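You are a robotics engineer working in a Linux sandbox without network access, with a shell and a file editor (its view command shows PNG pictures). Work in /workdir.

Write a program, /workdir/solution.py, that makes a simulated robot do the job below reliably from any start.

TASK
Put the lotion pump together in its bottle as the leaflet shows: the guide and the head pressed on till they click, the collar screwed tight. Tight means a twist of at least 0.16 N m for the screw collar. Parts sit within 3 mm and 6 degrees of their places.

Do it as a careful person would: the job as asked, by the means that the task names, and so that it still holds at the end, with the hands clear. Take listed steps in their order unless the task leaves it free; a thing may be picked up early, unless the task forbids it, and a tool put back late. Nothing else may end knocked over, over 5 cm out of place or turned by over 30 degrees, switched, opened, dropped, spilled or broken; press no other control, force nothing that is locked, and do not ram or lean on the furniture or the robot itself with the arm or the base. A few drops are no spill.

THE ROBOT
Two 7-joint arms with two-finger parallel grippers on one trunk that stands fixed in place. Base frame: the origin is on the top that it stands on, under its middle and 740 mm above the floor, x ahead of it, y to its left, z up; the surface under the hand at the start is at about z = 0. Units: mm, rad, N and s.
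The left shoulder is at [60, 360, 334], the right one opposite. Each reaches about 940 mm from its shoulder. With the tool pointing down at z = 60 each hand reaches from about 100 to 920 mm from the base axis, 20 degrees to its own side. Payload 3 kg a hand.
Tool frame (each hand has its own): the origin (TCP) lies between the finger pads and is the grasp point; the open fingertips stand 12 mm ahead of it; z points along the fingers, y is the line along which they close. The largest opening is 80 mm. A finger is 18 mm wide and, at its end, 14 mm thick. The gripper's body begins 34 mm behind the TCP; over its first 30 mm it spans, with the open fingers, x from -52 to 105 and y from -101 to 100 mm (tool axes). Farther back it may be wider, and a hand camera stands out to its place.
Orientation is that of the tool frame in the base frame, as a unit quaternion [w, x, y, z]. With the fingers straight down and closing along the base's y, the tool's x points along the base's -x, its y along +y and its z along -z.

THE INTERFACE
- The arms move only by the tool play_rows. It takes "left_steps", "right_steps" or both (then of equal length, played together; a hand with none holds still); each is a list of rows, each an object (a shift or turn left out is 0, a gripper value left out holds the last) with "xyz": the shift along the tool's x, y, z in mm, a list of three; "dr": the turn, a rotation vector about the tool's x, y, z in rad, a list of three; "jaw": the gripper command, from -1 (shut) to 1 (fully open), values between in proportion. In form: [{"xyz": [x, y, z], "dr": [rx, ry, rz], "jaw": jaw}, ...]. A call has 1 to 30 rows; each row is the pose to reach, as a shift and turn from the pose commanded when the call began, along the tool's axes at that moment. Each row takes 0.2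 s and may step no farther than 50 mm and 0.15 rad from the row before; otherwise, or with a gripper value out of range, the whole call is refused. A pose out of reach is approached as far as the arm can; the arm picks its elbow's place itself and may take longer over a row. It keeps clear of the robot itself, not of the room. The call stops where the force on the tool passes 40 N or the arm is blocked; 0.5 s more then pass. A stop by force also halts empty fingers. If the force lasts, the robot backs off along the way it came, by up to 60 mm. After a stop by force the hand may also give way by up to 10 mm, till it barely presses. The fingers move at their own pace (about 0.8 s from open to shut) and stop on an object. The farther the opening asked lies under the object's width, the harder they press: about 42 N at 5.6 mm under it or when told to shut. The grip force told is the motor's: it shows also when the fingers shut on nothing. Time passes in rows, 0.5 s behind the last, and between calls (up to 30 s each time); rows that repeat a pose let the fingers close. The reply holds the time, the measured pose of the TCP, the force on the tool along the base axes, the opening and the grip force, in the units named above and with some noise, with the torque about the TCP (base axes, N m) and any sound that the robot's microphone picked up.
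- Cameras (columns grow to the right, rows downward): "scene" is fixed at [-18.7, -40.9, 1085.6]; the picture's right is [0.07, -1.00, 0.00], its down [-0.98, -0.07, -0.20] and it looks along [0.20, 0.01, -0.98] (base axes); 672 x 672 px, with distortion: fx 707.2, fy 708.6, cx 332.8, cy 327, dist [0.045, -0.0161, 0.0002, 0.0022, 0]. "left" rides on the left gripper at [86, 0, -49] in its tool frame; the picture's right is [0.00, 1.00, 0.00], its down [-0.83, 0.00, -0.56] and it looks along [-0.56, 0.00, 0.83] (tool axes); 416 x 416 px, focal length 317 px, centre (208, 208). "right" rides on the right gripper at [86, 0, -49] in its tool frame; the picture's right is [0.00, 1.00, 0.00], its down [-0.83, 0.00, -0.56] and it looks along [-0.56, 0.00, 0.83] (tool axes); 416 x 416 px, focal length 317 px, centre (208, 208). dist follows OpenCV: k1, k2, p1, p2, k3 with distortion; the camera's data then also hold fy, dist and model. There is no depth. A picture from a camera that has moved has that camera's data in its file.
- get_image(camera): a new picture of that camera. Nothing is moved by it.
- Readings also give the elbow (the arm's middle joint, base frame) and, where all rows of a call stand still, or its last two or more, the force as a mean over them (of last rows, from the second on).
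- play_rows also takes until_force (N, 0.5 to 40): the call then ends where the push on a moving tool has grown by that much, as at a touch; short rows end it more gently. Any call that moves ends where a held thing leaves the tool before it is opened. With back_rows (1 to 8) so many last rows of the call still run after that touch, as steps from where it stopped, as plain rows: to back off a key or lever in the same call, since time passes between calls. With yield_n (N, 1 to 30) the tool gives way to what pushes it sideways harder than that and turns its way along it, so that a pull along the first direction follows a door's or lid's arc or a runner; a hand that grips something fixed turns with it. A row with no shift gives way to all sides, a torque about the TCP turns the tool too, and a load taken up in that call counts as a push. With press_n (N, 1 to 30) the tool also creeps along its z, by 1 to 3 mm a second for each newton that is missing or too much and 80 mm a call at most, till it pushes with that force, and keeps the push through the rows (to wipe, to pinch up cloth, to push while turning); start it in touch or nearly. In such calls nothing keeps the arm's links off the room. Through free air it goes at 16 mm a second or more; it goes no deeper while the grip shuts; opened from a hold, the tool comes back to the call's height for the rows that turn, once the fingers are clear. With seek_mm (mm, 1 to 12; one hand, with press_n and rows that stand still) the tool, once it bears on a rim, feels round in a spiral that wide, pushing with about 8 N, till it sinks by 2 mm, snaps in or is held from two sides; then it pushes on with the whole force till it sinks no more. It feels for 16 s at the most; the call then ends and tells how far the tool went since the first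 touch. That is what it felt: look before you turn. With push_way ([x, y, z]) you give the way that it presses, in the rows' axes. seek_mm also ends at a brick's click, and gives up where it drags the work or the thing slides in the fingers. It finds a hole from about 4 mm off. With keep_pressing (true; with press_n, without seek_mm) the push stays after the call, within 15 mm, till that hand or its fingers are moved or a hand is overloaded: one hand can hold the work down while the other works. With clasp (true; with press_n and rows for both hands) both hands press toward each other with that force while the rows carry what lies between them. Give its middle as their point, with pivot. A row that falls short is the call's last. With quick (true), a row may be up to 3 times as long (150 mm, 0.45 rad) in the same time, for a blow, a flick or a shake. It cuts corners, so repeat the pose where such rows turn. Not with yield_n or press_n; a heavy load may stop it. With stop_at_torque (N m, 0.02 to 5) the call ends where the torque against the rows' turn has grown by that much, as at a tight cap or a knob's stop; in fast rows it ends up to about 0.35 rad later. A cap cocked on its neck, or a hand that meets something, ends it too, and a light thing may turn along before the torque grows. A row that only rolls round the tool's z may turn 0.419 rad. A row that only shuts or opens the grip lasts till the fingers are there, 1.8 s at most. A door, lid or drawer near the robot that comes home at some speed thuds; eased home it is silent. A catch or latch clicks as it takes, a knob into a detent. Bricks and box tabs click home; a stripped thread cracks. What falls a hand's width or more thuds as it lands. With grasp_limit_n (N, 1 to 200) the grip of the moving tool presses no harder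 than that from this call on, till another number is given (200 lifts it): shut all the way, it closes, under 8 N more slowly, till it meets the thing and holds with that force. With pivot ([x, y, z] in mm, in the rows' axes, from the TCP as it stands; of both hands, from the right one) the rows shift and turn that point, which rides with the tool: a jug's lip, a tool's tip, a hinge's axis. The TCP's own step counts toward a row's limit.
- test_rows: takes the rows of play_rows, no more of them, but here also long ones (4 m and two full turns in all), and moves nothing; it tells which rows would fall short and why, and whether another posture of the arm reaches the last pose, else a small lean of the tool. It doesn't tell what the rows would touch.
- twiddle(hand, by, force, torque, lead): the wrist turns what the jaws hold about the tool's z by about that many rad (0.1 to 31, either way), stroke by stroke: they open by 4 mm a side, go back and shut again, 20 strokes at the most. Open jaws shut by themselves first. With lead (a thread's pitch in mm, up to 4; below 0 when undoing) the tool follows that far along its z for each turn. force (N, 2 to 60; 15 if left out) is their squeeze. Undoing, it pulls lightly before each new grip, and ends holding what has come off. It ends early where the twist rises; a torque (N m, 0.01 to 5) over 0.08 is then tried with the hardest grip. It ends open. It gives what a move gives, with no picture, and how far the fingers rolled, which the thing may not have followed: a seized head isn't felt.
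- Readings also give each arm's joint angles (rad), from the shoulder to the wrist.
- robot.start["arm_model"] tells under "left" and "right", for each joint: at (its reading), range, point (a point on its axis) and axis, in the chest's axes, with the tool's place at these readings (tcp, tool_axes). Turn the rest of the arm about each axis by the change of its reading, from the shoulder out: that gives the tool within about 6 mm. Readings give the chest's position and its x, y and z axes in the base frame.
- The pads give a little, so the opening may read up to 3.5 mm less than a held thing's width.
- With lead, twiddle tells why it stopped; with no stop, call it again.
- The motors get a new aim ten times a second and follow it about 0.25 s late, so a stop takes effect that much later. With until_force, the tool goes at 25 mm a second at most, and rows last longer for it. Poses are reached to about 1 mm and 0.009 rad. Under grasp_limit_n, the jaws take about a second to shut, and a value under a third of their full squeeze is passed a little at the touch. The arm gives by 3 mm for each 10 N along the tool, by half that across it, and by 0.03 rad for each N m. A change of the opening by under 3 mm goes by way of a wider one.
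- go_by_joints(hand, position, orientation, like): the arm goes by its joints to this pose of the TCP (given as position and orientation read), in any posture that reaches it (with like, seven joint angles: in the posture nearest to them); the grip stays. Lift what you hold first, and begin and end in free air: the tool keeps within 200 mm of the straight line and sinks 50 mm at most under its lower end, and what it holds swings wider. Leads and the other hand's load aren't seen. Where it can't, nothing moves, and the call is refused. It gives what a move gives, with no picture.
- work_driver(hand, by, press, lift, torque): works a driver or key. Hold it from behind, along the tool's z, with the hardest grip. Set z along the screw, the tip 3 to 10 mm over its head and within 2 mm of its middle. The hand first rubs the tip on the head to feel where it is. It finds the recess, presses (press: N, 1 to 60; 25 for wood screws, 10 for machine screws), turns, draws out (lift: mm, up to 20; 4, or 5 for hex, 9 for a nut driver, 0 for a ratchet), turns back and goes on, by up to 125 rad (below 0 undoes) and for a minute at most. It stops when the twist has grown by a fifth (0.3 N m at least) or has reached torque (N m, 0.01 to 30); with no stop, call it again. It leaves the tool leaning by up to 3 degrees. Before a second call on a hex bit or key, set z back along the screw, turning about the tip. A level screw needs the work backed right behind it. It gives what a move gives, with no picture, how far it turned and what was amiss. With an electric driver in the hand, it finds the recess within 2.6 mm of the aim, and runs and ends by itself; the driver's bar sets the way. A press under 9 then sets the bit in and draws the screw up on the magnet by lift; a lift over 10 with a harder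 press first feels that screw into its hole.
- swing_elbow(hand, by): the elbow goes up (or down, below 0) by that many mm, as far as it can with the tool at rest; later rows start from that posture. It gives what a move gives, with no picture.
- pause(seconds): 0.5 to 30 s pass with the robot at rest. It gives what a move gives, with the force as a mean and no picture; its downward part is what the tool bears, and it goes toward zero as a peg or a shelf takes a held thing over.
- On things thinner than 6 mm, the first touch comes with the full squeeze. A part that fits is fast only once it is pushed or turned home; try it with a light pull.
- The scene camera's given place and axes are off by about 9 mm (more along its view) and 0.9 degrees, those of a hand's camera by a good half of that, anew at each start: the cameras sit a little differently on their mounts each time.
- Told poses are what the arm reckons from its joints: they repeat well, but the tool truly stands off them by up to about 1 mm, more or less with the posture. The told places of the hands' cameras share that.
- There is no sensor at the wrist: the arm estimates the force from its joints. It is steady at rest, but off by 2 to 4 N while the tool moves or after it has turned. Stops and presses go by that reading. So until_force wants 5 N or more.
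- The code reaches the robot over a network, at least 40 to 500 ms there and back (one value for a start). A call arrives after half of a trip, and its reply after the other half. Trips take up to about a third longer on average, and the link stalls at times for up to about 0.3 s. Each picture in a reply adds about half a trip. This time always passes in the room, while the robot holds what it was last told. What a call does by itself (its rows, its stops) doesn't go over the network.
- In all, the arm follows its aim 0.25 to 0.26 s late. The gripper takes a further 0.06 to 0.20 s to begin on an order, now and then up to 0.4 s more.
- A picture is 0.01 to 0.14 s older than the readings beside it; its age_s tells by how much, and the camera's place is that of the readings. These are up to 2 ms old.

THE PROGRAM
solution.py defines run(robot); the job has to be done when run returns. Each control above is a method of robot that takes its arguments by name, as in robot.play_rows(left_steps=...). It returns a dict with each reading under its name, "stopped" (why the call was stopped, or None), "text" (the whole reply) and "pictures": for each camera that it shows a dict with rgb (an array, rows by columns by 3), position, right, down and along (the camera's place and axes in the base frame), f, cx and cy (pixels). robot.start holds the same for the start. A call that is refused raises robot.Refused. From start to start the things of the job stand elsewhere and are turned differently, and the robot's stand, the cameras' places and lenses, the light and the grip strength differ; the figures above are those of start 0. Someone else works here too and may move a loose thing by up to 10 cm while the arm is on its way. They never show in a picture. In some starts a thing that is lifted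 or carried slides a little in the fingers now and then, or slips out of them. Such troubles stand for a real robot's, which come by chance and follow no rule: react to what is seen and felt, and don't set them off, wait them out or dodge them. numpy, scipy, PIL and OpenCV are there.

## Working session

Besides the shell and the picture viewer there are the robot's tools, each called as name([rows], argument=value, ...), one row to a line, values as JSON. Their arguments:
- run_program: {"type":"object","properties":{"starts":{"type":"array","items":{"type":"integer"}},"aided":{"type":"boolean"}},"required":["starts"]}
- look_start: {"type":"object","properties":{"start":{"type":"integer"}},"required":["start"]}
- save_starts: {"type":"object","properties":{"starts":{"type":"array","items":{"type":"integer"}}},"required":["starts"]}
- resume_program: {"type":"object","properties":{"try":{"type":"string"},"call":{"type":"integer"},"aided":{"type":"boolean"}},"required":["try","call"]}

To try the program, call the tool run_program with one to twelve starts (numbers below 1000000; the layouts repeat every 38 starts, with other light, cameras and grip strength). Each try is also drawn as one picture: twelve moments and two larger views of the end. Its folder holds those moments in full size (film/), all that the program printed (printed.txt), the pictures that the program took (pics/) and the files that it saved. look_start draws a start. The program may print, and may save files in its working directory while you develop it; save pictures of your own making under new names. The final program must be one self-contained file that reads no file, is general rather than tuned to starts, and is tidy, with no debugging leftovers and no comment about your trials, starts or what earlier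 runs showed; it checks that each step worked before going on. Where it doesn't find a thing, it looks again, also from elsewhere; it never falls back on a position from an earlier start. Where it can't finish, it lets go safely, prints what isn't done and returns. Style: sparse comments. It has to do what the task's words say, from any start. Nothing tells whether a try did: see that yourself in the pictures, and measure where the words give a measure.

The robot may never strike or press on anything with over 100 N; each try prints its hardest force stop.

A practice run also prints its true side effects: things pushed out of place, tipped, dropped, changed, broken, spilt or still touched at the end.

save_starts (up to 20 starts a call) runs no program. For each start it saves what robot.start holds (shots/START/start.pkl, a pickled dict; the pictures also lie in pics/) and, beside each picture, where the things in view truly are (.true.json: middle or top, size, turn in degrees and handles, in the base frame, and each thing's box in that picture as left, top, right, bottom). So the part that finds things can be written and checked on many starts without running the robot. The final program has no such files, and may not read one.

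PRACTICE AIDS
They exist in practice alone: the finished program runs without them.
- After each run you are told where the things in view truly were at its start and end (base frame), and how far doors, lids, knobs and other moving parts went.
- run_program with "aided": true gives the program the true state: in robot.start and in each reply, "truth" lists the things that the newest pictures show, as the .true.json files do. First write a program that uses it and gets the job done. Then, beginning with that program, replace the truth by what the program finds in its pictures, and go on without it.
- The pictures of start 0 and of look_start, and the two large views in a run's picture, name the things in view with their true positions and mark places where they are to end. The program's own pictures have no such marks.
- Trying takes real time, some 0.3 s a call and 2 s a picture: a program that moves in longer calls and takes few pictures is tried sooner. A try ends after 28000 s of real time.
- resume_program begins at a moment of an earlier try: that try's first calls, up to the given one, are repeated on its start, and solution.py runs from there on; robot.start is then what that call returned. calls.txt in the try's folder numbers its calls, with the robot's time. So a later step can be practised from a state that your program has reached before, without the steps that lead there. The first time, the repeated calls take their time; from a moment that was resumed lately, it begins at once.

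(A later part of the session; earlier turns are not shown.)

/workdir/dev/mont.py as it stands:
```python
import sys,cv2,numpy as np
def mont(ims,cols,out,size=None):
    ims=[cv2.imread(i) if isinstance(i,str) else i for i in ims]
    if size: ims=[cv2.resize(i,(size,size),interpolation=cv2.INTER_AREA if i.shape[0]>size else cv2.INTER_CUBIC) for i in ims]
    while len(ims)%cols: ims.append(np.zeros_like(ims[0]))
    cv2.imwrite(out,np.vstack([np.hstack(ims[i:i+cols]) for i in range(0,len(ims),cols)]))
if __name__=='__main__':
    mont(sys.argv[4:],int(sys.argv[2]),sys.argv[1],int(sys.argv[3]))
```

```bash
cd /workdir && cat src/50_scene.py src/55_calibrate.py src/60_arm.py
```

```text
# Finding things

GRID = np.dstack(np.meshgrid(np.arange(-60, 721, 4), np.arange(-720, 721, 4), 0, indexing='ij')).astype(np.float32)
FIXTURES = ('holder', 'large board', 'small board', 'leaflet')


def tint(shape, poses, views):
    """For each pose, the share of its spots that show their colour."""
    votes, count = np.zeros((2, len(poses)))
    for view, (tone, spots) in itertools.product(views, shape.spots.items()):
        there = carried(inv(view.T) @ poses, spots)
        pixels = view.pixel(there)
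        seen = view.sees(there, pixels) / len(spots)
        votes += (seen * view.at(view.tone(tone), pixels)).sum(-1)
        count += seen.sum(-1)
    return votes / (count + 0.3)


def merit_of(shape, views, strict=0):
    def merit(poses, blur):
        found, total = match(shape, poses, views, blur, strict)
        return found * (0.3 + tint(shape, poses, views)) if shape.shiny else found - 0.2 * total
    return merit


def fitted(shape, start, views, spread):
    spread = np.array(spread)
    T = climb(merit_of(shape, views), np.array([start] * 2), shape.middle, spread, max(spread) * 0.6 ** np.arange(5))[0]
    T = eased(shape, T, views, spread)
    if not shape.period:
        T[:3, :3] = turn_onto(start[:3, 2], T[:3, 2]) @ start[:3, :3]
    return T


def eased(shape, T, views, spread):
    x = settle(lambda x: [(view, shape, inv(view.T) @ nudged(T, x, shape.middle), 0.2) for view in views], spread)
    return nudged(T, x, shape.middle)


def varied(shape, poses, count, crowd=1):
    """The first poses, with no more than `crowd` of them at one place."""
    centres, kept = shape.centre(poses), []
    for k, centre in enumerate(centres):
        if len(kept) < count and (norm(centres[kept] - centre) < 15).sum() < crowd:
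            kept.append(k)
    return poses[kept]


class Scene:
    """Where the things are, as far as they have been seen."""

    def __init__(self):
        self.where = {}

    def solids(self, but=(), above=0):
        return [solid for name, T in self.where.items() if name not in but for solid in placed(T, SHAPES[name].solids)
                if name not in FIXTURES or solid[0][2, 3] + solid[1][2] > above]

    def ground(self, points, name):
        slabs = [] if name in FIXTURES else [solid for solid in self.solids(set(SHAPES) - set(FIXTURES[:3])) if not solid[2]]
        return np.maximum(101 - first_hit(slabs, points * [1, 1, 0] + 100 * EZ, -EZ, -1), 0)

    def rested(self, name, poses):
        hull = carried(poses, SHAPES[name].hull)
        return pose(p=(self.ground(hull, name) - hull[..., 2]).max(-1)[..., None] * EZ) @ poses

    def shade(self, views, name, blank=False):
        solids = POST + ARM_BASES + self.solids([name], above=9.5)
        for view in views:
            view.shade([] if blank else view.hand + solids, view.hand + solids if blank else [])

    def guesses(self, name, views):
        """For each way that the thing can rest, poses at which the pictures agree on its colours."""
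        shape, plans = SHAPES[name], {}
        ground = self.ground(GRID, name)

        def plan(tone, height):
            if (tone, height) not in plans:
                points, votes, count = GRID + np.float32((ground[..., None] + height) * EZ), 0, 0.7
                for view in views:
                    there = carried(np.float32(inv(view.T)), points.reshape(-1, 3))
                    pixels = view.pixel(there)
                    seen = view.sees(there, pixels)
                    votes, count = votes + seen * np.float32(view.at(view.tone(tone), pixels)), count + seen
                plans[tone, height] = (votes / count * (count > 2)).reshape(ground.shape)
            return plans[tone, height]

        for turns in shape.postures():
            poses, scores = [], []
            for T in turns:
                score = np.mean([np.roll(plan(tone, 4 * z), (-x, -y), (0, 1)) for tone, spots in shape.spots.items()
                                 for x, y, z in np.round(apply(T, spots) / 4).astype(int)], 0)
                peaks = np.where(score >= maximum_filter(score, 3) - 0.2 / len(turns), score, 0).ravel()
                best = np.argsort(-peaks)[:30 + 600 // len(turns)]
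                poses.append(pose(p=GRID.reshape(-1, 3)[best]) @ T)
                scores.append(peaks[best])
            scores = np.concatenate(scores)
            yield self.rested(name, np.concatenate(poses)[scores >= 0.3 * scores.max()])

    def around(self, name, T):
        shape = SHAPES[name]
        steps = np.arange(-10, 11, 1.25 if shape.size < 10 else 2.5)
        places = pose(p=shape.centre(T) + list(itertools.product(steps, steps, [0])))
        return [self.rested(name, (places[:, None] @ turns).reshape(-1, 4, 4)) for turns in shape.postures()] + [T[None]]

    def search(self, name, views, near=None, blur=4.5):
        """Candidate poses of a thing and their likeness, the best first."""
        shape, candidates = SHAPES[name], []
        self.shade(views, name, blank=True)
        merit = merit_of(shape, views, strict=name not in FIXTURES)
        blurs = min(blur, shape.size / 4) * np.array([1, 1, 0.6, 0.6, 0.3, 0.3])
        lean = 0 if name in FIXTURES + ('ball',) else 0.08
        spread = np.array([1, 1, 0, 0, 0, 0]) * (2 + shape.size / 30) + [0, 0, 0, lean, lean, min(0.1, 6 / shape.size)]
        for poses in [*self.guesses(name, views), *([] if near is None else self.around(name, near))]:
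            poses = varied(shape, poses[np.argsort(-self.likeness(name, poses, views, blurs[0]))], 20, crowd=5)
            candidates.append(climb(lambda P, blur: merit(self.rested(name, P), blur), poses, shape.middle, spread, blurs, 24))
        poses = self.rested(name, np.concatenate(candidates))
        scores = self.likeness(name, poses, views) * (0.96 + 0.04 * poses[:, 2, 2])
        if near is not None:
            scores *= ramp(norm(shape.centre(poses) - shape.centre(near)), 400, 10)
        return poses[np.argsort(-scores)], -np.sort(-scores)

    def likeness(self, name, poses, views, blur=0):
        shape = SHAPES[name]
        found, total = match(shape, poses, views, blur, strict=1.3)
        score = found / (total + 4 * shape.size)
        if 'edgy' not in shape.spots:
            score *= ramp(tint(shape, poses, views), -0.05, 0.35)
        if name not in FIXTURES:
            others = self.solids([name], above=9.5) + POST + ARM_BASES
            score *= ramp(distance(others, carried(poses, np.vstack([shape.hull, shape.middle / 2]))).min(-1), -7, -2)
        return score

    def refine(self, name, T, views):
        """The pose near T that fits the pictures best, at a resting tilt if that fits about as well."""
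        shape = SHAPES[name]
        self.shade(views, name)
        free = np.array([2, 2, 2, 0.06, 0.06, 0.06])
        if name not in FIXTURES + ('ball',):
            T = fitted(shape, T, views, free)
        ups = np.concatenate([shape.rests[:, 2], shape.rests[:, 2] * [1, -1, 1]])
        if not shape.period:
            ups = norm(ups[:, :2])[:, None] * unit(T[2, :3] * [1, 1, 0]) + ups * EZ
        tilt = np.cross(T[:3, :3] @ ups[np.argmax(ups @ T[2, :3])], EZ)
        level = fitted(shape, self.rested(name, nudged(T, np.r_[ORIGIN, tilt], shape.middle)), views, free * [1, 1, 0.2, 0, 0, 0.5])
        merits = merit_of(shape, views)(np.array([level, T]), 0)
        return level if merits[0] > merits[1] * (0.8 + norm(tilt)) else T


def calibrate(views):
    """Finds how each camera sits on its hand, from its own fingers and from the holder and boards."""
    groups = {arm: [view for view in views if view.arm is arm] for arm in dict.fromkeys(view.arm for view in views)}
    pads = {arm: [(view, finger_shape(view.opening)) for view in own[:2] + own[-1:]] for arm, own in groups.items()}
    for arm in groups:
        arm.mount = climb(lambda M, blur: sum(match(shape, view.T @ inv(M), [view], blur)[0] for view, shape in pads[arm]),
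                          np.array([CAMERA] * 6), ORIGIN, [6, 6, 6, 0, 0, 0], (1.3, 1.3, 1, 0.6, 0.6, 0, 0, 0), 150)[0]
    scene = Scene()
    for names, blur in ((FIXTURES[:1], 9), (FIXTURES[:3], 6), (FIXTURES[:3], 4.5)):
        scene.where.clear()
        for name in names:
            scene.where[name] = scene.search(name, views, blur=blur)[0][0]
        Scene().shade(views, None)
        for arm, own in groups.items():
            def merit(M, blur):
                return sum(match(SHAPES[name], view.T @ M @ inv(view.tool) @ T, [view], blur)[0]
                           for view in own for name, T in scene.where.items())
            arm.mount = inv(climb(merit, inv([arm.mount] * 2), ORIGIN, np.r_[ORIGIN, [blur / 900] * 3], blur * 0.7 ** np.arange(5))[0])
    arms, things = list(groups), list(scene.where.items())
    starts = np.array([inv(arm.mount) for arm in arms] + [T for _, T in things] + [view.tool for view in views])
    pairs = [(i, k) for i, view in enumerate(views) for k, (name, T) in enumerate(things) if view.ranges(SHAPES[name], T)]

    def sights(x):
        cameras, places, tools = np.split(nudged(starts, x.reshape(-1, 6), ORIGIN), [len(arms), -len(views)])
        return ([(view, shape, camera, 0.2) for arm, camera in zip(arms, cameras) for view, shape in pads[arm]]
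                + [(views[i], SHAPES[things[k][0]], cameras[arms.index(views[i].arm)] @ inv(tools[i]) @ places[k], 0.2)
                   for i, k in pairs])

    spread = [2, 2, 2, 0.02, 0.02, 0.02] * len(arms) + [3, 3, 0, 0, 0, 0.02] * len(things) + [0.5, 0.5, 0.5, 0, 0, 0] * len(views)
    for arm, camera in zip(arms, nudged(starts, settle(sights, spread).reshape(-1, 6), ORIGIN)):
        arm.mount = inv(camera)


# Moving

class Arm:
    def __init__(self, rig, side):
        self.rig, self.side = rig, side
        self.chain = Chain(rig.reply['arm_model'][side], rig.reply['chest position'])
        self.outward = np.sign(self.chain.shoulder[1])
        self.rest = np.array([-0.4 * self.outward, -0.7, 0.9 * self.outward, 2.1, 0, 1.5, 0]) * self.chain.signs
        self.mount, self.part, self.held = CAMERA, None, None

    def read(self, name):
        return np.array(self.rig.reply[f'{self.side}_{name}'])

    @property
    def q(self):
        return self.read('joint angles')

    @property
    def opening(self):
        return float(self.read('opening'))

    @property
    def T(self):
        return pose(Rotation.from_quat(np.roll(self.read('orientation'), -1)).as_matrix(), self.read('position'))

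    @property
    def tip(self):
        """The fingers and what they hold, as spheres."""
        load = np.pad(apply(self.held, SHAPES[self.part].corners), ((0, 0), (0, 1))) if self.part else np.zeros((0, 4))
        return np.vstack([fingers(self.opening), load])

    def as_solids(self, q):
        upper, fore, _, tool = self.chain.frames(q)
        hinge = pose(about(2, q[0] * self.chain.signs[0]) @ about(0, np.pi / 2), self.chain.shoulder)
        return ([cylinder(100, 130, 390, *self.chain.shoulder[:2])] + placed(hinge, [cylinder(100, -165, 165)])
                + placed(upper, [cylinder(105, -316, 0, -82.5), box(-110, 90, -140, 140, -90, 90)])
                + placed(fore, [box(-90, 90, -150, 150, -384, 90)]) + placed(tool, [box(-90, 140, -135, 135, -320, 40)]))

    def clearance(self, q, solids, tip):
        upper, fore, _, tool = self.chain.frames(q)
        hand = np.vstack([PALM, tip])
        room = np.minimum.reduce([gap(solids, tool, hand), gap(solids, fore, WRIST) - 5, gap(solids, upper, ELBOW) - 5])
        hinge = about(2, q[..., 0] * self.chain.signs[0])[..., None, :, 1]
        body = np.concatenate([carried(upper, SHOULDER), self.chain.shoulder + hinge * [[-70], [70]]], -2)
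        near = np.concatenate([carried(tool, hand), carried(fore, WRIST[:5])], -2)
        sizes = np.r_[hand[:, 3], WRIST[:5, 3]][:, None] + np.r_[SHOULDER[:, 3], 62, 62]
        return np.minimum(room, (norm(near[..., None, :] - body[..., None, :, :]) - sizes).min((-1, -2)) - 15)

    def strain(self, q):
        """How awkward postures are: twisted, or close to a limit or a singularity."""
        slack = np.maximum(np.minimum(q - self.chain.low, self.chain.high - q) * [1, 1, 1, 2, 1, 1, 1] - 0.06, 1e-4)
        return (0.12 * q[..., 2] ** 2 + 0.08 * q[..., 4] ** 2 + (0.08 / slack).max(-1)
                + 4 * np.maximum(1.05 - q[..., 3], 0) + 0.5 * np.maximum(np.abs(q[..., 1]) - 1, 0)
                + 6 * np.maximum(np.abs(q[..., 0] + q[..., 2]) - 2.8, 0))

    def plan(self, paths, solids, tip, margin=0.7, keep=5):
        """For each short path of tool poses, the best posture to begin it in and its cost."""
        paths = np.asarray(paths)
        postures, costs = np.zeros((len(paths), 7)), np.full(len(paths), np.inf)
        q, index = self.chain.postures(paths[:, 0])
        travel = 0.12 * np.abs(q - self.q).max(-1, initial=0)
        order = np.lexsort((self.strain(q) + travel, index))
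        rank = np.arange(len(order)) - np.searchsorted(index[order], index[order])
        order = order[np.isin(rank, [0, 2, 5, 9, 14, 20, 28, 38][:keep])]
        first, index, travel = q[order], index[order], travel[order]
        q, worst = first, np.zeros(len(first))
        for step in range(paths.shape[1]):
            if step:
                q = self.chain.follow(q, paths[index, step])
            worst = np.maximum(worst, self.strain(q))
            fine = worst < 4
            fine[fine] = self.clearance(q[fine], solids, tip) > (margin if step else max(margin, 6))
            q, first, index, travel, worst = (v[fine] for v in (q, first, index, travel, worst))
        for k in np.argsort(-worst - travel):
            postures[index[k]], costs[index[k]] = first[k], worst[k] + travel[k]
        return postures, costs

    def can_slide(self, poses, solids):
        """Which of the nearby poses the tool can move to from where it is."""
        q = self.chain.follow(np.tile(self.q, (len(poses), 1)), poses, 5)
        fine = self.strain(q) < 5
        fine[fine] = self.clearance(q[fine], solids, self.tip) > 6
        return fine

    def route(self, goal, solids):
        """Postures leading to the goal, clear all the way: straight, or through two growing trees."""
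        start, tip = self.q, self.tip
        ends = self.clearance(np.array([start, goal]), solids, tip)

        def free(a, b):
            q = np.linspace(a, b, int(np.abs(b - a).max() / 0.03) + 3)
            leeway = ends - 2 + 100 * np.abs(q[:, None] - [start, goal]).max(-1)
            return (self.clearance(q, solids, tip) > np.minimum(22, leeway.min(-1))).all()

        if free(start, goal):
            return [goal]
        trees = [[[start]], [[goal]]]
        for tree in trees:
            T = self.chain.tool(tree[0][0])
            for way in (EZ, -T[:3, 2], unit(EZ + EX)):
                path = tree[0]
                for rise in (40, 90, 150):
                    q = self.chain.follow(path[-1], shift(*way * rise) @ T, 5)
                    if not (self.chain.slack(q) > 0.03 and free(path[-1], q)):
                        break
                    path = path + [q]
                    tree.append(path)
        pairs = sorted(itertools.product(*trees), key=lambda pair: len(pair[0] + pair[1]))
        found = next((a + b[::-1] for a, b in pairs if free(a[-1], b[-1])), None)
        for attempt in range(600):
            if found:
                break
            aim = start + (goal - start) * self.rig.chance.random() + self.rig.chance.normal(0, 0.3 + attempt / 500, 7)
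            aim = aim.clip(self.chain.low + 0.1, self.chain.high - 0.1)
            reached = []
            for tree in trees:
                path = min(tree, key=lambda p: norm(p[-1] - aim))
                short = path[-1] + 0.4 * (aim - path[-1])
                if free(path[-1], aim):
                    reached.append(path + [aim])
                    tree.append(path + [aim])
                elif free(path[-1], short):
                    tree.append(path + [short])
            if len(reached) == 2:
                found = reached[0] + reached[1][-2::-1]
        if not found:
            raise Trouble('no clear way for the arm')
        kept = [0]
        while kept[-1] < len(found) - 1:
            here = kept[-1]
            kept.append(next(k for k in range(len(found) - 1, here, -1) if k == here + 1 or free(found[here], found[k])))
        return [found[k] for k in kept[1:]]

    def go(self, goal, solids):
        if np.abs(goal - self.q).max() > 0.004:
            for q in self.route(goal, solids):
                self.swing(q)

    def swing(self, goal):
        """A straight move in joint space, in legs short enough for the robot to take them as they are."""
        line = self.chain.tool(np.linspace(self.q, goal, 21))[:, :3, 3]
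        if (norm(line - np.linspace(line[0], line[-1], 21)).max() > 120
                or line[:, 2].min() < min(line[0, 2], line[-1, 2]) - 30):
            self.swing((self.q + goal) / 2)
            return self.swing(goal)
        T = self.chain.tool(goal)
        try:
            reply = self.rig.call('go_by_joints', hand=self.side, position=T[:3, 3].tolist(), like=goal.tolist(),
                                  orientation=np.roll(Rotation.from_matrix(T[:3, :3]).as_quat(), 1).tolist())
        except Trouble:
            if np.abs(goal - self.q).max() > 0.5:
                self.swing((self.q + goal) / 2)
                return self.swing(goal)
            return self.move(T)
        if reply['stopped']:
            raise Trouble(f"a move was stopped ({reply['stopped']})")

    def play(self, rows, **options):
        return self.rig.call('play_rows', **{f'{self.side}_steps': rows}, **options)

    def move(self, T, stride=20, pace=0.12, **stops):
        """A straight move of the tool to the pose T; tells whether one of the stops ended it."""
        step = inv(self.T) @ T
        d, w = step[:3, 3], turn_of(step[:3, :3])
        count = min(int(max(norm(d) / stride, norm(w) / pace)) + 1, 30)
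        stopped = self.play([{'xyz': (d * k / count).tolist(), 'dr': (w * k / count).tolist()}
                             for k in range(1, count + 1)], **stops)['stopped']
        if stopped and not stops:
            raise Trouble(f'a move was stopped ({stopped})')
        return bool(stopped)

    def reach(self, T, stride=20):
        """Moves to the pose T and corrects what the arm falls short by."""
        for _ in range(3):
            self.move(T, stride)
            miss = pose_gap(self.T, T)
            if norm(miss[:3]) < 0.35 and norm(miss[3:]) < 1:
                return
        if norm(miss[:3]) > 3:
            raise Trouble('the arm did not reach its place')

    def grip(self, opening):
        self.play([{'jaw': float(np.clip(opening / 40 - 1, -1, 1))}])
        return self.opening
```

```bash
cd /workdir && cat src/70_rig.py src/80_grasp.py
```

```text
# Looking round. A lookout is a camera place, yaw and lean for the left arm; the right arm mirrors it.

LOOKOUTS = [((330, 520, 470), 0.9, 0.62), ((450, 400, 470), 0, 0.55), ((485, 120, 470), -0.2, 0.45), ((320, 270, 450), 0.9, 0.6),
            ((290, 50, 430), -1.3, 0.55), ((140, 140, 440), -1.6, 0.75), ((200, 60, 420), -0.6, 0.95)]
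UNSEEN = [box(-100, 800, -850, 850, 0, 200), box(480, 800, -850, 850, 0, 275)]
EASIEST_FIRST = FIXTURES + ('bottle', 'collar', 'head', 'tube', 'plunger', 'barrel', 'guide', 'spring', 'ball')


class Rig:
    """The robot together with what it knows of the table."""

    def __init__(self, robot):
        self.robot, self.reply, self.heard = robot, robot.start, []
        self.chance = np.random.default_rng(0)
        self.arms = [Arm(self, 'left'), Arm(self, 'right')]
        self.scene, self.leads, self.stack = Scene(), {}, ['holder']
        self.busy, self.surveys = None, 0

    def call(self, name, **arguments):
        try:
            reply = getattr(self.robot, name)(**arguments)
        except self.robot.Refused as refusal:
            raise Trouble(f'{name} was refused ({refusal})') from None
        self.reply = {**self.reply, **reply}
        self.heard += [sound for sound in ('pop', 'snap') if sound in str(reply.get('heard'))]
        for arm in self.arms:
            if arm.part and arm.opening < 4:
                name, arm.part = arm.part, None
                raise Trouble(f'the {name} slipped out of the fingers')
        return reply

    def other(self, arm):
        return self.arms[arm is self.arms[0]]

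    def obstacles(self, arm, but=()):
        return ROOM + self.scene.solids(but) + self.other(arm).as_solids(self.other(arm).rest)

    def wake(self):
        for arm in self.arms:
            x, y, z = arm.T[:3, 3]
            arm.move(pose(arm.T[:3, :3], (min(x, 650), y, max(z, 400))), 45)
        for arm in self.arms:
            arm.go(arm.rest, ROOM + UNSEEN + self.other(arm).as_solids(self.other(arm).q))

    def park(self):
        if self.busy:
            self.busy.go(self.busy.rest, self.obstacles(self.busy))
            self.busy = None

    def go(self, arm, q, also=()):
        """Moves one arm while the other waits at rest."""
        if self.busy is not arm:
            self.park()
            self.busy = arm
        arm.go(q, self.obstacles(arm) + list(also))

    def look(self, arm):
        view = View(arm, self.call('get_image', camera=arm.side)['pictures'][arm.side], arm.opening)
        if arm.part:
            view.hand += placed(view.tool @ arm.held, SHAPES[arm.part].solids)
        return view

    def tour(self, arm):
        """Pictures of the table from all lookouts, which shift and sink on later tours."""
        views = []
        for place, yaw, lean in LOOKOUTS:
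            stray = self.chance.uniform(-1, 1, (12, 4)) * [45, 45, 60, 0.4] - [0, 0, 40, 0]
            stray[0] *= self.surveys > 1
            R = pointing(yaw * arm.outward + stray[:, 3], lean)
            tools = pose(R, np.multiply(place, (1, arm.outward, 1)) + stray[:, :3] - R @ CAMERA[:3, 3])
            postures, costs = arm.plan(tools[:, None], self.obstacles(arm) + UNSEEN, arm.tip, margin=15, keep=8)
            if costs.min() < np.inf:
                self.go(arm, postures[np.argmax(costs < np.inf)], UNSEEN)
                views.append(self.look(arm))
        if not self.surveys:
            arm.grip(25)
            views.append(self.look(arm))
            arm.grip(80)
        return views

    def survey(self):
        """Looks over the whole table and finds everything on it anew."""
        self.park()
        views = [view for arm in self.arms for view in self.tour(arm)]
        if not self.surveys:
            calibrate(views)
        self.surveys += 1
        before, self.scene = self.scene.where, Scene()
        for name in EASIEST_FIRST:
            if name in self.stack[1:] or name in [arm.part for arm in self.arms]:
                continue
            poses, scores = self.scene.search(name, views)
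            self.scene.where[name] = poses[0]
            self.leads[name] = varied(SHAPES[name], poses[scores >= min(scores[0], 0.5 * scores[0])], 4)
            if name in FIXTURES:
                self.scene.where[name] = self.scene.refine(name, poses[0], views)
            if name == 'holder':
                for part in self.stack[1:]:
                    self.scene.where[part] = self.scene.where[name] @ inv(before[name]) @ before[part]

    def look_from(self, R, eyes, costs, count):
        """Pictures from the cheapest camera places that differ enough in their way of looking."""
        tools, rays, views = pose(R, eyes - R @ CAMERA[:3, 3]), R @ CAMERA[:3, 2], []
        plans = [arm.plan(tools[:, None], self.obstacles(arm), arm.tip, margin=15) for arm in self.arms]
        costs = costs + np.array([cost for _, cost in plans])
        for _ in range(count):
            side, k = np.unravel_index(np.argmin(costs + [[0.4 * (arm is not self.busy)] for arm in self.arms]), costs.shape)
            if costs[side, k] == np.inf:
                raise Trouble('there is no place to look from')
            costs[:, rays @ rays[k] > 0.87] += 5
            self.go(self.arms[side], plans[side][0][k])
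            views.append(self.look(self.arms[side]))
        return views

    def look_at(self, name, T, count=2):
        shape = SHAPES[name]
        yaw, lean, extra = grid(all_round(20), (-0.25, 0.05, 0.3, 0.9, 1.15), (0, 70, 150))
        R = pointing(yaw, lean)
        aim = apply(T, (shape.height - 8) * EZ) if name in self.stack else shape.centre(T)
        eyes = aim - R @ CAMERA[:3, 2] * (140 + 0.8 * shape.size + extra)[:, None]
        points = apply(T, shape.corners)
        hidden = first_hit(self.scene.solids([name], above=9.5) + POST + ARM_BASES, points, eyes[:, None] - points) < 1
        return self.look_from(R, eyes, extra / 150 + 4 * hidden.mean(-1), count)

    def inspect(self, name, T):
        """The likeness and pose of a loose part, seen from close to where it is thought to be."""
        shape = SHAPES[name]
        for _ in range(2):
            lead, views = T, self.look_at(name, T)
            poses, scores = self.scene.search(name, views, near=lead, blur=2.5)
            T = self.scene.refine(name, poses[0], views)
            if scores[0] < 0.12 or norm(shape.centre(T) - shape.centre(lead)) < 20:
                break
            self.scene.where[name] = T
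        return scores[0], T

    def locate(self, name):
        sure = 0.17 if SHAPES[name].shiny else 0.3
        for attempt in range(name not in self.scene.where, 4):
            if attempt:
                self.survey()
            finds = []
            for lead in self.leads[name] if attempt else [self.scene.where[name]]:
                finds.append(self.inspect(name, lead))
                if finds[-1][0] > sure:
                    break
            score, T = max(finds, key=lambda find: find[0])
            if score > (sure / 2 if attempt else sure):
                self.scene.where[name] = T
                return
        raise Trouble(f'the {name} is nowhere to be seen')


# Choosing a hold. A part goes onto another; its foot ends at `seat` and is let go at `release` above the table.
# `slack` is how far short of that it may stop. A grip is a width, its span along the axis and its number of sides.

Part = namedtuple('Part', 'onto seat release slack grips')
PARTS = {
    'bottle': Part('holder', 10, 10, 4, [(54, 70, 106, 2), (35, 114, 134, 24)]),
    'barrel': Part('bottle', 74, 75, 3, [(26, 73, 86, 24)]),
    'tube': Part('barrel', 18, 92, 1.5, [(20, 65, 76, 24)]),
    'ball': Part('barrel', 84, 160, 1.5, [(12, 3, 9, 24)]),
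    'spring': Part('barrel', 94, 142, 6, [(18.5, 0, 40, 24)]),
    'plunger': Part('barrel', 134, 137, 4, [(12, 12, 62, 24)]),
    'guide': Part('plunger', 152, 152, 5.5, [(26, 8, 18, 24)]),
    'collar': Part('guide', 128, 137, 4, [(42.8, 0, 21, 24)]),
    'head': Part('plunger', 184, 184, 8, [(32, 15, 22, 24)]),
}
Hold = namedtuple('Hold', 'cost arm posture grasp width ends')
SPARE = 14


def raised(T, *heights):
    return np.stack([shift(z=height) @ T for height in heights], -3)


def grasps(name, T, solids, goal, goal_solids, grip):
    """Tool poses in the part's frame, as a spin about its axis and the rest, with their costs."""
    width, low, high, sides = grip
    lean, height, aside = grid(np.linspace(-1.5, 1.5, 17), np.arange(max(low, high - 20), high + 11), np.arange(-4, 11, 2))
    G = pose(pointing(0, lean), np.c_[np.where(lean < 0, -aside, aside), 0 * aside, height])
    x, _, z = carried(inv(G), axis_spots(*np.arange(low + 0.25, high, 0.5))).T
    touch = 0.5 * ((np.abs(x) < 8.5) & (z > -6) & (z < 10.5)).sum(0)
    costs = 5 / (touch + 0.01) + 0.5 * np.abs(lean - 0.3) + 0.3 * (lean < 0) + 0.03 * np.abs(aside)
    jaws = np.vstack([fingers(width + 1), fingers(width + SPARE)])
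    hand = np.vstack([jaws, PALM + [0, 0, 0, 2]])
    fine = touch >= 4
    fine[fine] = (gap(SHAPES[name].solids[:3], G[fine], hand) > 0) & (gap(goal_solids, goal @ G[fine], hand) > 0.9)
    yaw, k = grid(all_round(sides), np.nonzero(fine)[0])
    spins, G, lean, costs = pose(about(2, yaw)), G[k], lean[k], costs[k]
    for obstacles, spheres in ((solids, jaws), (placed(T, SHAPES[name].solids[3:]), jaws), (solids, hand[len(jaws):])):
        room = (distance(obstacles, carried(T @ spins @ G, spheres), 60) - spheres[:, 3]).min(-1)
        spins, G, lean, yaw, costs = (v[room > 0.9] for v in (spins, G, lean, yaw, costs + 0.4 * ramp(room, 6, 1)))
    order = np.argsort(costs)
    best = order[np.unique(np.c_[lean, yaw][order], True, axis=0)[1]]
    return spins[best], G[best], costs[best]


def misfit(name, ends, goal):
    """The cost of a part's turn about its axis: the bottle must suit the pocket, the nozzle had best run along it."""
    if name not in ('bottle', 'head') or goal is None:
        return np.where(carried(ends, SHAPES[name].corners)[..., 2].min(-1) < -3, np.inf, 0)
    return np.where(np.abs(ends[..., :3, 0] @ goal[:3, 0]) > 0.999, 0, np.inf if name == 'bottle' else 1.5)


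def choose_hold(rig, name, goals, rise, seat=None):
    """The cheapest way for either arm to take the part so that it can also bring it to one of the goals."""
    T, solids, holds = rig.scene.where[name], ROOM + rig.scene.solids([name]), []
    below = TABLE + rig.scene.solids(set(SHAPES) - set(rig.stack))
    for grip in PARTS[name].grips:
        spins, G, costs = grasps(name, T, solids, goals[0], TABLE if seat is None else below, grip)
        tools, tip = T @ spins @ G, fingers(grip[0] + SPARE)
        paths = np.stack([tools @ shift(z=-60), tools @ shift(z=-25), tools, shift(z=12) @ tools,
                          shift(z=12) @ tools @ shift(z=-40)], 1)
        for arm in rig.arms:
            obstacles = rig.obstacles(arm, [name])
            postures, taking = arm.plan(paths, obstacles, tip)
            fine = np.nonzero(taking < np.inf)[0]
            if not len(fine):
                continue
            kinds, kind = np.unique(G[fine], return_inverse=True, axis=0)
            bringing = arm.plan(raised((goals @ kinds[:, None]).reshape(-1, 4, 4), rise, rise / 2, 0), obstacles, tip, keep=3)[1]
            ends = goals @ inv(spins[fine])[:, None]
            total = (costs + taking)[fine] + (bringing.reshape(len(kinds), -1)[kind] + misfit(name, ends, seat)).min(1)
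            k = fine[total.argmin()]
            holds.append(Hold(total.min(), arm, postures[k], spins[k] @ G[k], grip[0], ends[total.argmin()]))
    return min((hold for hold in holds if hold.cost < np.inf), key=lambda hold: hold.cost, default=None)


def squeezed(held):
    """A part's pose in the hand once the pads have centred it."""
    axis, foot = held[:3, 2], held[:3, 3]
    level = unit(axis * [1, 0, 1])
    return pose(turn_onto(axis, level) @ held[:3, :3], (foot - axis * (foot @ axis)) * [1, 0, 1] + level * (foot @ axis))
```

```bash
cd /workdir && cat src/90_job.py; cat dev/lab.py dev/par.sh dev/plan.py; ls dev
```

```text
class Job(Rig):
    def seat(self, name, height=None):
        """The pose in which a part belongs, or the one with its foot at another height."""
        part = PARTS[name]
        base = PARTS[part.onto].seat if part.onto in PARTS else 0
        return self.scene.where[part.onto] @ shift(z=(height or part.seat) - base)

    def goals(self, name):
        """The poses at which the part is let go, and how far above them it clears the stack."""
        top = max(self.scene.where[part][2, 3] + SHAPES[part].height for part in self.stack)
        goal = self.seat(name, PARTS[name].release)
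        return goal @ pose(about(2, all_round(24))), top - goal[2, 3]

    def free_places(self, name):
        x, y = grid(np.arange(220, 601, 20), np.arange(-560, 561, 20))
        places = np.c_[x, y, 0 * x]
        solids = self.scene.solids([name]) + POST + ARM_BASES
        room = np.minimum(distance(solids, places, 70 + SHAPES[name].size), distance(solids, places + 100 * EZ, 200) - 40)
        chosen = []
        for _ in range(3):
            chosen.append(places[np.argmax(room - 0.02 * np.abs(x - 420) - 0.02 * np.abs(y))])
            room = room - 25 * (norm(places - chosen[-1]) < 150)
        return pose(p=chosen)

    def rest_goals(self, name, R):
        turns = pose(about(2, all_round(12)) @ R, -(SHAPES[name].hull @ R[2]).min() * EZ)
        return (self.free_places(name)[:, None] @ turns).reshape(-1, 4, 4)

    def pick(self, name, hold):
        arm, shape, T = hold.arm, SHAPES[name], self.scene.where[name]
        self.go(arm, hold.posture)
        views = [self.look(arm)]
        if not self.still_there(name, views):
            raise Trouble(f'the {name} is no longer where it was seen')
        arm.grip(hold.width + SPARE)
        if arm.move(T @ hold.grasp @ shift(z=-6), until_force=10):
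            raise Trouble(f'the hand met something on its way to the {name}')
        views.append(self.look(arm))
        if not self.still_there(name, views[1:]):
            raise Trouble(f'the {name} is no longer where it was seen')
        self.scene.shade(views, name)
        T = self.scene.where[name] = eased(shape, fitted(shape, T, views, [1, 1, 0, 0, 0, 0]), views, [1, 1, 0.5, 0, 0, 0])
        arm.reach(T @ hold.grasp, 4)
        held = squeezed(inv(arm.T) @ T)
        if not -4.5 < arm.grip(0) - hold.width < 3:
            raise Trouble(f'the fingers did not close on the {name}')
        arm.part, arm.held = name, held
        del self.scene.where[name]
        arm.move(shift(z=12) @ arm.T, 6)
        arm.move(arm.T @ shift(z=-40))

    def still_there(self, name, views):
        shape = SHAPES[name]
        self.scene.shade(views, name)
        found, total = match(shape, fitted(shape, self.scene.where[name], views, [1, 1, 0, 0, 0, 0])[None], views, strict=1)
        return found[0] > 0.12 * (total[0] - 60)

    def hover(self, arm, ends, rise, costs=0):
        """Brings the held part over the handiest of the poses `ends` and tells which that is."""
        paths = raised(ends @ inv(arm.held), rise, rise / 2, 5)
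        postures, reaching = arm.plan(paths, self.obstacles(arm), fingers(arm.opening + SPARE), keep=8)
        k = np.argmin(reaching + costs)
        if (reaching + costs)[k] == np.inf:
            raise Trouble(f'the {arm.part} cannot be brought there as it is held')
        self.go(arm, postures[k])
        return k

    def set_down(self, arm, ends):
        end = ends[self.hover(arm, ends, 45, misfit(arm.part, ends, None))]
        self.check_hold(arm, [self.look(arm)])
        arm.reach(shift(z=14) @ end @ inv(arm.held))
        arm.move(shift(z=-1) @ end @ inv(arm.held), 2, until_force=6)
        self.let_go(arm)
        arm.move(arm.T @ shift(z=-50))

    def let_go(self, arm):
        self.scene.where[arm.part], arm.part = arm.T @ arm.held, None
        arm.grip(arm.opening + SPARE)

    def check_hold(self, arm, views):
        """Measures how the part sits between the fingers, in which it may have slid."""
        shape, views = SHAPES[arm.part], [view.from_hand() for view in views]
        if arm.part != 'ball':
            near = eased(shape, arm.held, views, [0.4, 0.15, 0.4, 0.004, 0.008, 0.004])
            far = fitted(shape, arm.held, views, [3, 0.2, 3, 0.005, 0.08, 0.005])
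            merits = merit_of(shape, views)(np.array([near, far]), 0)
            arm.held = far if merits[1] > 1.25 * merits[0] + 20 else near

    def find_stack(self, views):
        """Follows the holder, with all that is in it, to where the pictures show it."""
        where, names = self.scene.where, self.stack[:2]
        for view in views:
            view.shade(view.hand + self.scene.solids(self.stack))
        shape = Shape.joined([(SHAPES[name], inv(where['holder']) @ where[name]) for name in self.stack])
        T = fitted(shape, where['holder'], views, [2, 2, 0.3, 0, 0, 0.02])
        found, total = match(shape, T[None], views, strict=1)
        if found[0] < 0.2 * total[0] + 10:
            return False
        where.update({name: T @ inv(where['holder']) @ where[name] for name in self.stack})
        return True

    def take_aim(self, arm):
        """Measures the held part and its target from two places beside it; false if the target is gone."""
        onto, above = PARTS[arm.part].onto, arm.T
        shape, view = SHAPES[onto], self.look(arm)
        angle, radius = grid(all_round(12), (25, 50))
        steps = pose(p=about(2, angle) @ EX * radius[:, None])
        self.scene.shade([view], onto)
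        seen = []
        for step in steps:
            view.shade(view.hand + placed(inv(step), self.scene.solids([onto], above=9.5)))
            seen.append(match(shape, inv(step) @ self.scene.where[onto][None], [view])[1][0])
        seen, views = np.where(arm.can_slide(steps @ above, self.obstacles(arm)), seen, -1), [view]
        for _ in range(2):
            if seen.max() > 0:
                step = steps[seen.argmax()]
                seen[norm(steps[:, :3, 3] - step[:3, 3]) < 55] /= 10
                arm.move(step @ above)
                views.append(self.look(arm))
        if not self.find_stack(views):
            return False
        self.scene.shade(views, onto)
        self.scene.where[onto] = eased(shape, self.scene.where[onto], views, [0.7, 0.7, 0.4, 0, 0, 0])
        self.check_hold(arm, views)
        return True

    def lower(self, arm, goal):
        """Lowers the tool towards the goal until it meets something; tells how far above the goal it is then."""
        for height in (56, 32, 8, 0):
            if arm.T[2, 3] - goal[2, 3] > 1.3 * height and arm.move(shift(z=height) @ goal, 2, until_force=6):
                break
        return arm.T[2, 3] - goal[2, 3]

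    def feed(self, arm, goal, radius):
        """Lowers the held part into place, trying round about wherever it stops on a rim."""
        offset, ledge = ORIGIN, np.inf
        while (left := self.lower(arm, shift(*offset) @ goal)) > PARTS[arm.part].slack:
            if left < ledge - 2:
                ledge, others = left, list(offset + about(2, 2.4 * np.arange(8)) @ EX * radius)
            if not others:
                return False
            offset = others.pop()
            arm.move(shift(z=5) @ arm.T)
            arm.reach(shift(*offset + (left + 2.5) * EZ) @ goal)
        return True

    def press(self, arm):
        """Pushes down in small steps until the part snaps on."""
        start, free = arm.T, arm.read('ft_force')[2]
        for _ in range(14):
            if 'snap' in self.heard or arm.read('ft_force')[2] - free > 22:
                break
            arm.move(shift(z=arm.T[2, 3] - start[2, 3] - 1.3) @ start)
        return 'snap' in self.heard

    def insert(self, arm):
        name = arm.part
        for radius in (1, 1.8, 1, 2.8):
            goals, rise = self.goals(name)
            k = self.hover(arm, goals, rise + 18, misfit(name, goals, self.seat(name)))
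            if not self.take_aim(arm):
                self.survey()
                continue
            goal = self.goals(name)[0][k] @ inv(arm.held)
            arm.move(shift(z=rise + 16) @ goal)
            arm.reach(shift(z=rise + 5) @ goal, 6)
            self.heard.clear()
            if self.feed(arm, goal, radius) and (name not in ('guide', 'head') or self.press(arm)):
                self.let_go(arm)
                self.scene.where[name] = self.seat(name) @ pose(about(2, all_round(24)[k] * (name == 'head')))
                self.stack.append(name)
                return arm.move(shift(z=45) @ arm.T)
            arm.move(shift(z=goal[2, 3] + rise + 18 - arm.T[2, 3]) @ arm.T, 8)
        raise Trouble(f'the {name} would not go in')

    def screw(self):
        """Turns the collar in strokes, gripped at a slant past the stem, until it resists."""
        yaw, lean, sweep = grid(all_round(24), (0.85, 1, 1.15, -1.05), (1.8, 1.3, 0.8))
        turns = yaw[:, None] - sweep[:, None] * np.r_[0, np.linspace(0, 1, 7)]
        paths = pose(pointing(turns, lean[:, None]), self.seat('collar', 150)[:3, 3] + np.outer([50] + 7 * [0], EZ))
        plans = [arm.plan(paths, self.obstacles(arm, ['collar']), fingers(60), margin=3) for arm in self.arms]
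        costs = np.array([cost for _, cost in plans]) + 1.5 / sweep + np.abs(lean - 0.85)
        side, k = np.unravel_index(costs.argmin(), costs.shape)
        if costs[side, k] == np.inf:
            raise Trouble('neither hand can turn the collar')
        arm, start, end = self.arms[side], paths[k, 1], shift(z=-0.7 - sweep[k] * 2 / np.pi) @ paths[k, -1]
        self.go(arm, plans[side][0][k])
        arm.grip(60)
        for _ in range(int(24 / sweep[k])):
            arm.reach(start)
            if abs(arm.grip(0) - 42) > 4:
                raise Trouble('the fingers did not close on the collar')
            arm.move(end, pace=0.06, stop_at_torque=0.4)
            twist = arm.read('torque')[2]
            arm.grip(60)
            twist -= arm.read('torque')[2]
            if twist > 0.3:
                break
        arm.move(shift(z=50) @ arm.T)
        return twist > 0.3

    def verify(self, name):
        if name in ('tube', 'ball', 'spring'):
            yaw, lean, height = grid(all_round(20), (0.3, 0.6, 0.9), (130, 170))
            views = self.look_from(pointing(yaw, lean), self.seat(name, 160)[:3, 3] + np.outer(height, EZ), height / 100, 1)
        else:
            views = self.look_at(name, self.scene.where[name])
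        self.find_stack(views)
        return True

    def fetch(self, name):
        """Gets the part into a hand that can put it in, turning it over on the table first where needed."""
        for _ in range(4):
            self.locate(name)
            T = self.scene.where[name]
            if name == 'spring' and T[2, 2] < -0.5:
                T = T @ pose(about(0, np.pi), SHAPES[name].height * EZ)
            if not SHAPES[name].period:
                T = T @ pose(about(2, -np.arctan2(T[2, 0], T[2, 1] + 1e-3)))
            self.scene.where[name] = T
            goals, rise = self.goals(name)
            if hold := choose_hold(self, name, goals, rise + 18, self.seat(name)):
                self.pick(name, hold)
                return hold.arm
            for R in (np.eye(3), about(1, np.pi / 2), about(1, -np.pi / 2)):
                if hold := choose_hold(self, name, self.rest_goals(name, R), 45):
                    self.pick(name, hold)
                    self.set_down(hold.arm, hold.ends)
                    break
            else:
                break
        raise Trouble(f'there is no way to take the {name}')

    def work(self):
        self.wake()
        self.survey()
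        for name in PARTS:
            self.insert(self.fetch(name))
            if name == 'collar':
                self.screw()
            self.verify(name)
        self.park()


def run(robot):
    job = Job(robot)
    try:
        job.work()
    except Trouble as trouble:
        print(f'Stopped because {trouble}. Not done: {", ".join(name for name in PARTS if name not in job.stack)}.')
import sys,pickle,glob,time
sys.path.insert(0,'/workdir/dev')
from mont import mont
for f in sorted(glob.glob('/workdir/src/*.py')): exec(compile(open(f).read(),f,'exec'))
np.set_printoptions(precision=2,suppress=True,linewidth=200)
TRUE={'holder':'bottle holder','bottle':'oblong lotion bottle','barrel':'pump barrel','tube':'dip tube','ball':'steel valve ball','spring':'pump spring','plunger':'pump plunger','guide':'stem guide','collar':'screw collar','head':'pump head','leaflet':'lotion pump leaflet','small board':'small pump parts board','large board':'large pump parts board'}
SETS=[0,1,2,3,4,5,6,7,8,9,10,11,13,14,15,16,20,23,26,27,30,31,33,36,100,103]
class FakeArm:
    def __init__(s,side): s.side=side; s.mount=CAMERA.copy()
def load(s,cal=True):
    raw,truth=pickle.load(open(f'/workdir/data/{s}.pkl','rb'))
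    arms={h:FakeArm(h) for h in('left','right')}
    if cal:
        try:
            for h,m in pickle.load(open(f'/workdir/data/mount{s}.pkl','rb')).items(): arms[h].mount=m
        except FileNotFoundError: pass
    views=[]
    for x in raw:
        v=View(arms[x['side']],x['pic'],x['opening']); v.tag=x['tag']; v.truth={t['name']:t for t in x.get('truth') or []}; v.q=x.get('q'); views.append(v)
    first=dict(truth)
    for v in views[::-1]: first.update(v.truth)
    return arms,views,first
def true_pose(n,t):
    c=np.array(t['centre']); y=np.radians(t['yaw']); z=t['foot_top_z'][0]
    if n=='leaflet': return pose(about(2,y+np.pi/2),[c[0],c[1],0])@shift(-96.5)
    T=pose(about(2,y),[c[0],c[1],z])
    return T@shift(-20.5) if n=='head' else T
def draw(v,items,crop=None,size=416,gain=True):
    """items: (shape, world pose); crop: (centre3d, radius mm)"""
    im=v.rgb[...,::-1].astype(np.float32)
    c=v.centre; k=size/416
    if crop is not None:
        p=apply(inv(v.T),crop[0]); c=v.pixel(p); k=size/(2*crop[1]*v.focus/max(p[2],20))
    M=np.array([[k,0,size/2-k*c.real],[0,k,size/2-k*c.imag]])
    im=cv2.warpAffine(im,M,(size,size),flags=cv2.INTER_CUBIC)
    im=(255*(im/max(np.quantile(im,0.99),30)).clip(0,1)**0.7).astype(np.uint8).copy()
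    for i,(sh,T) in enumerate(items):
        _,px,n,l=(a[0] for a in v.trace(sh,(inv(v.T)@T)[None]))
        for p,nn,ll in zip(px,n,l):
            if ll>0:
                q=(p-c)*k+size/2*(1+1j); d=nn*1j*min(ll*k*0.25,4)
                cv2.line(im,(int((q-d).real*16),int((q-d).imag*16)),(int((q+d).real*16),int((q+d).imag*16)),[(0,0,255),(255,0,255),(0,255,255)][i%3],1,cv2.LINE_AA,4)
    return im
def label(im,t):
    cv2.putText(im,str(t),(3,14),0,0.45,(0,255,0),1,cv2.LINE_AA); return im
#!/bin/bash
export OMP_NUM_THREADS=1 OPENBLAS_NUM_THREADS=1
python3 $1 0 1 2 3 4 5 6 7 8 9 10 11 > /tmp/a 2>&1 & python3 $1 13 14 15 16 20 23 26 27 30 31 33 36 > /tmp/b 2>&1; wait; cat /tmp/a /tmp/b
exec(open('/workdir/dev/lab.py').read())
class R_:
    Refused=ZeroDivisionError
for s in [int(a) for a in sys.argv[1:]]:
    r=R_(); r.start=pickle.load(open(f'/workdir/shots/{s}/start.pkl','rb')); job=Job(r); W=job.scene.where=pickle.load(open(f'/workdir/data/ref{s}.pkl','rb')); out=[]; t=time.time()
    for name in PARTS:
        T=W[name]
        if not SHAPES[name].period: W[name]=T@pose(about(2,-np.arctan2(T[2,0],T[2,1]+1e-3)))
        goals,rise=job.goals(name); h=choose_hold(job,name,goals,rise+18,job.seat(name)); tag=''
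        for i,R in enumerate((np.eye(3),about(1,np.pi/2),about(1,-np.pi/2))):
            if not h: h=choose_hold(job,name,job.rest_goals(name,R),45); tag=f'*DOWN{i}*'
        if h:
            G=h.grasp; lean=np.arctan2(G[2,0],-G[2,2]); out.append(f"{name[:3]}{'L'*int(T[2,2]<.7)}{tag} {h.arm.side[0]}{'n'*(h.width==35)} {h.cost:.1f}/{lean:.1f}")
        else: out.append(f'**{name} NONE**')
        W[name]=job.seat(name); job.stack.append(name)
    print(s,' '.join(out),f'{time.time()-t:.0f}s',flush=True)
base.py
cal1.py
cal2.py
cal3.py
close.py
collect.py
cover.py
crops.py
det.py
det2.py
fitshape.py
lab.py
m1.py
model.py
mont.py
mv.py
ov.py
ov2.py
par.sh
phys1.py
phys2.py
phys3.py
phys_base.py
plan.py
probe.py
rect.py
rect2.py
rect3.py
ref.py
survey.py
survey.txt
survey2.py
t1.py
t2.py
t3.py
tex.py
tones.py
var.py
```

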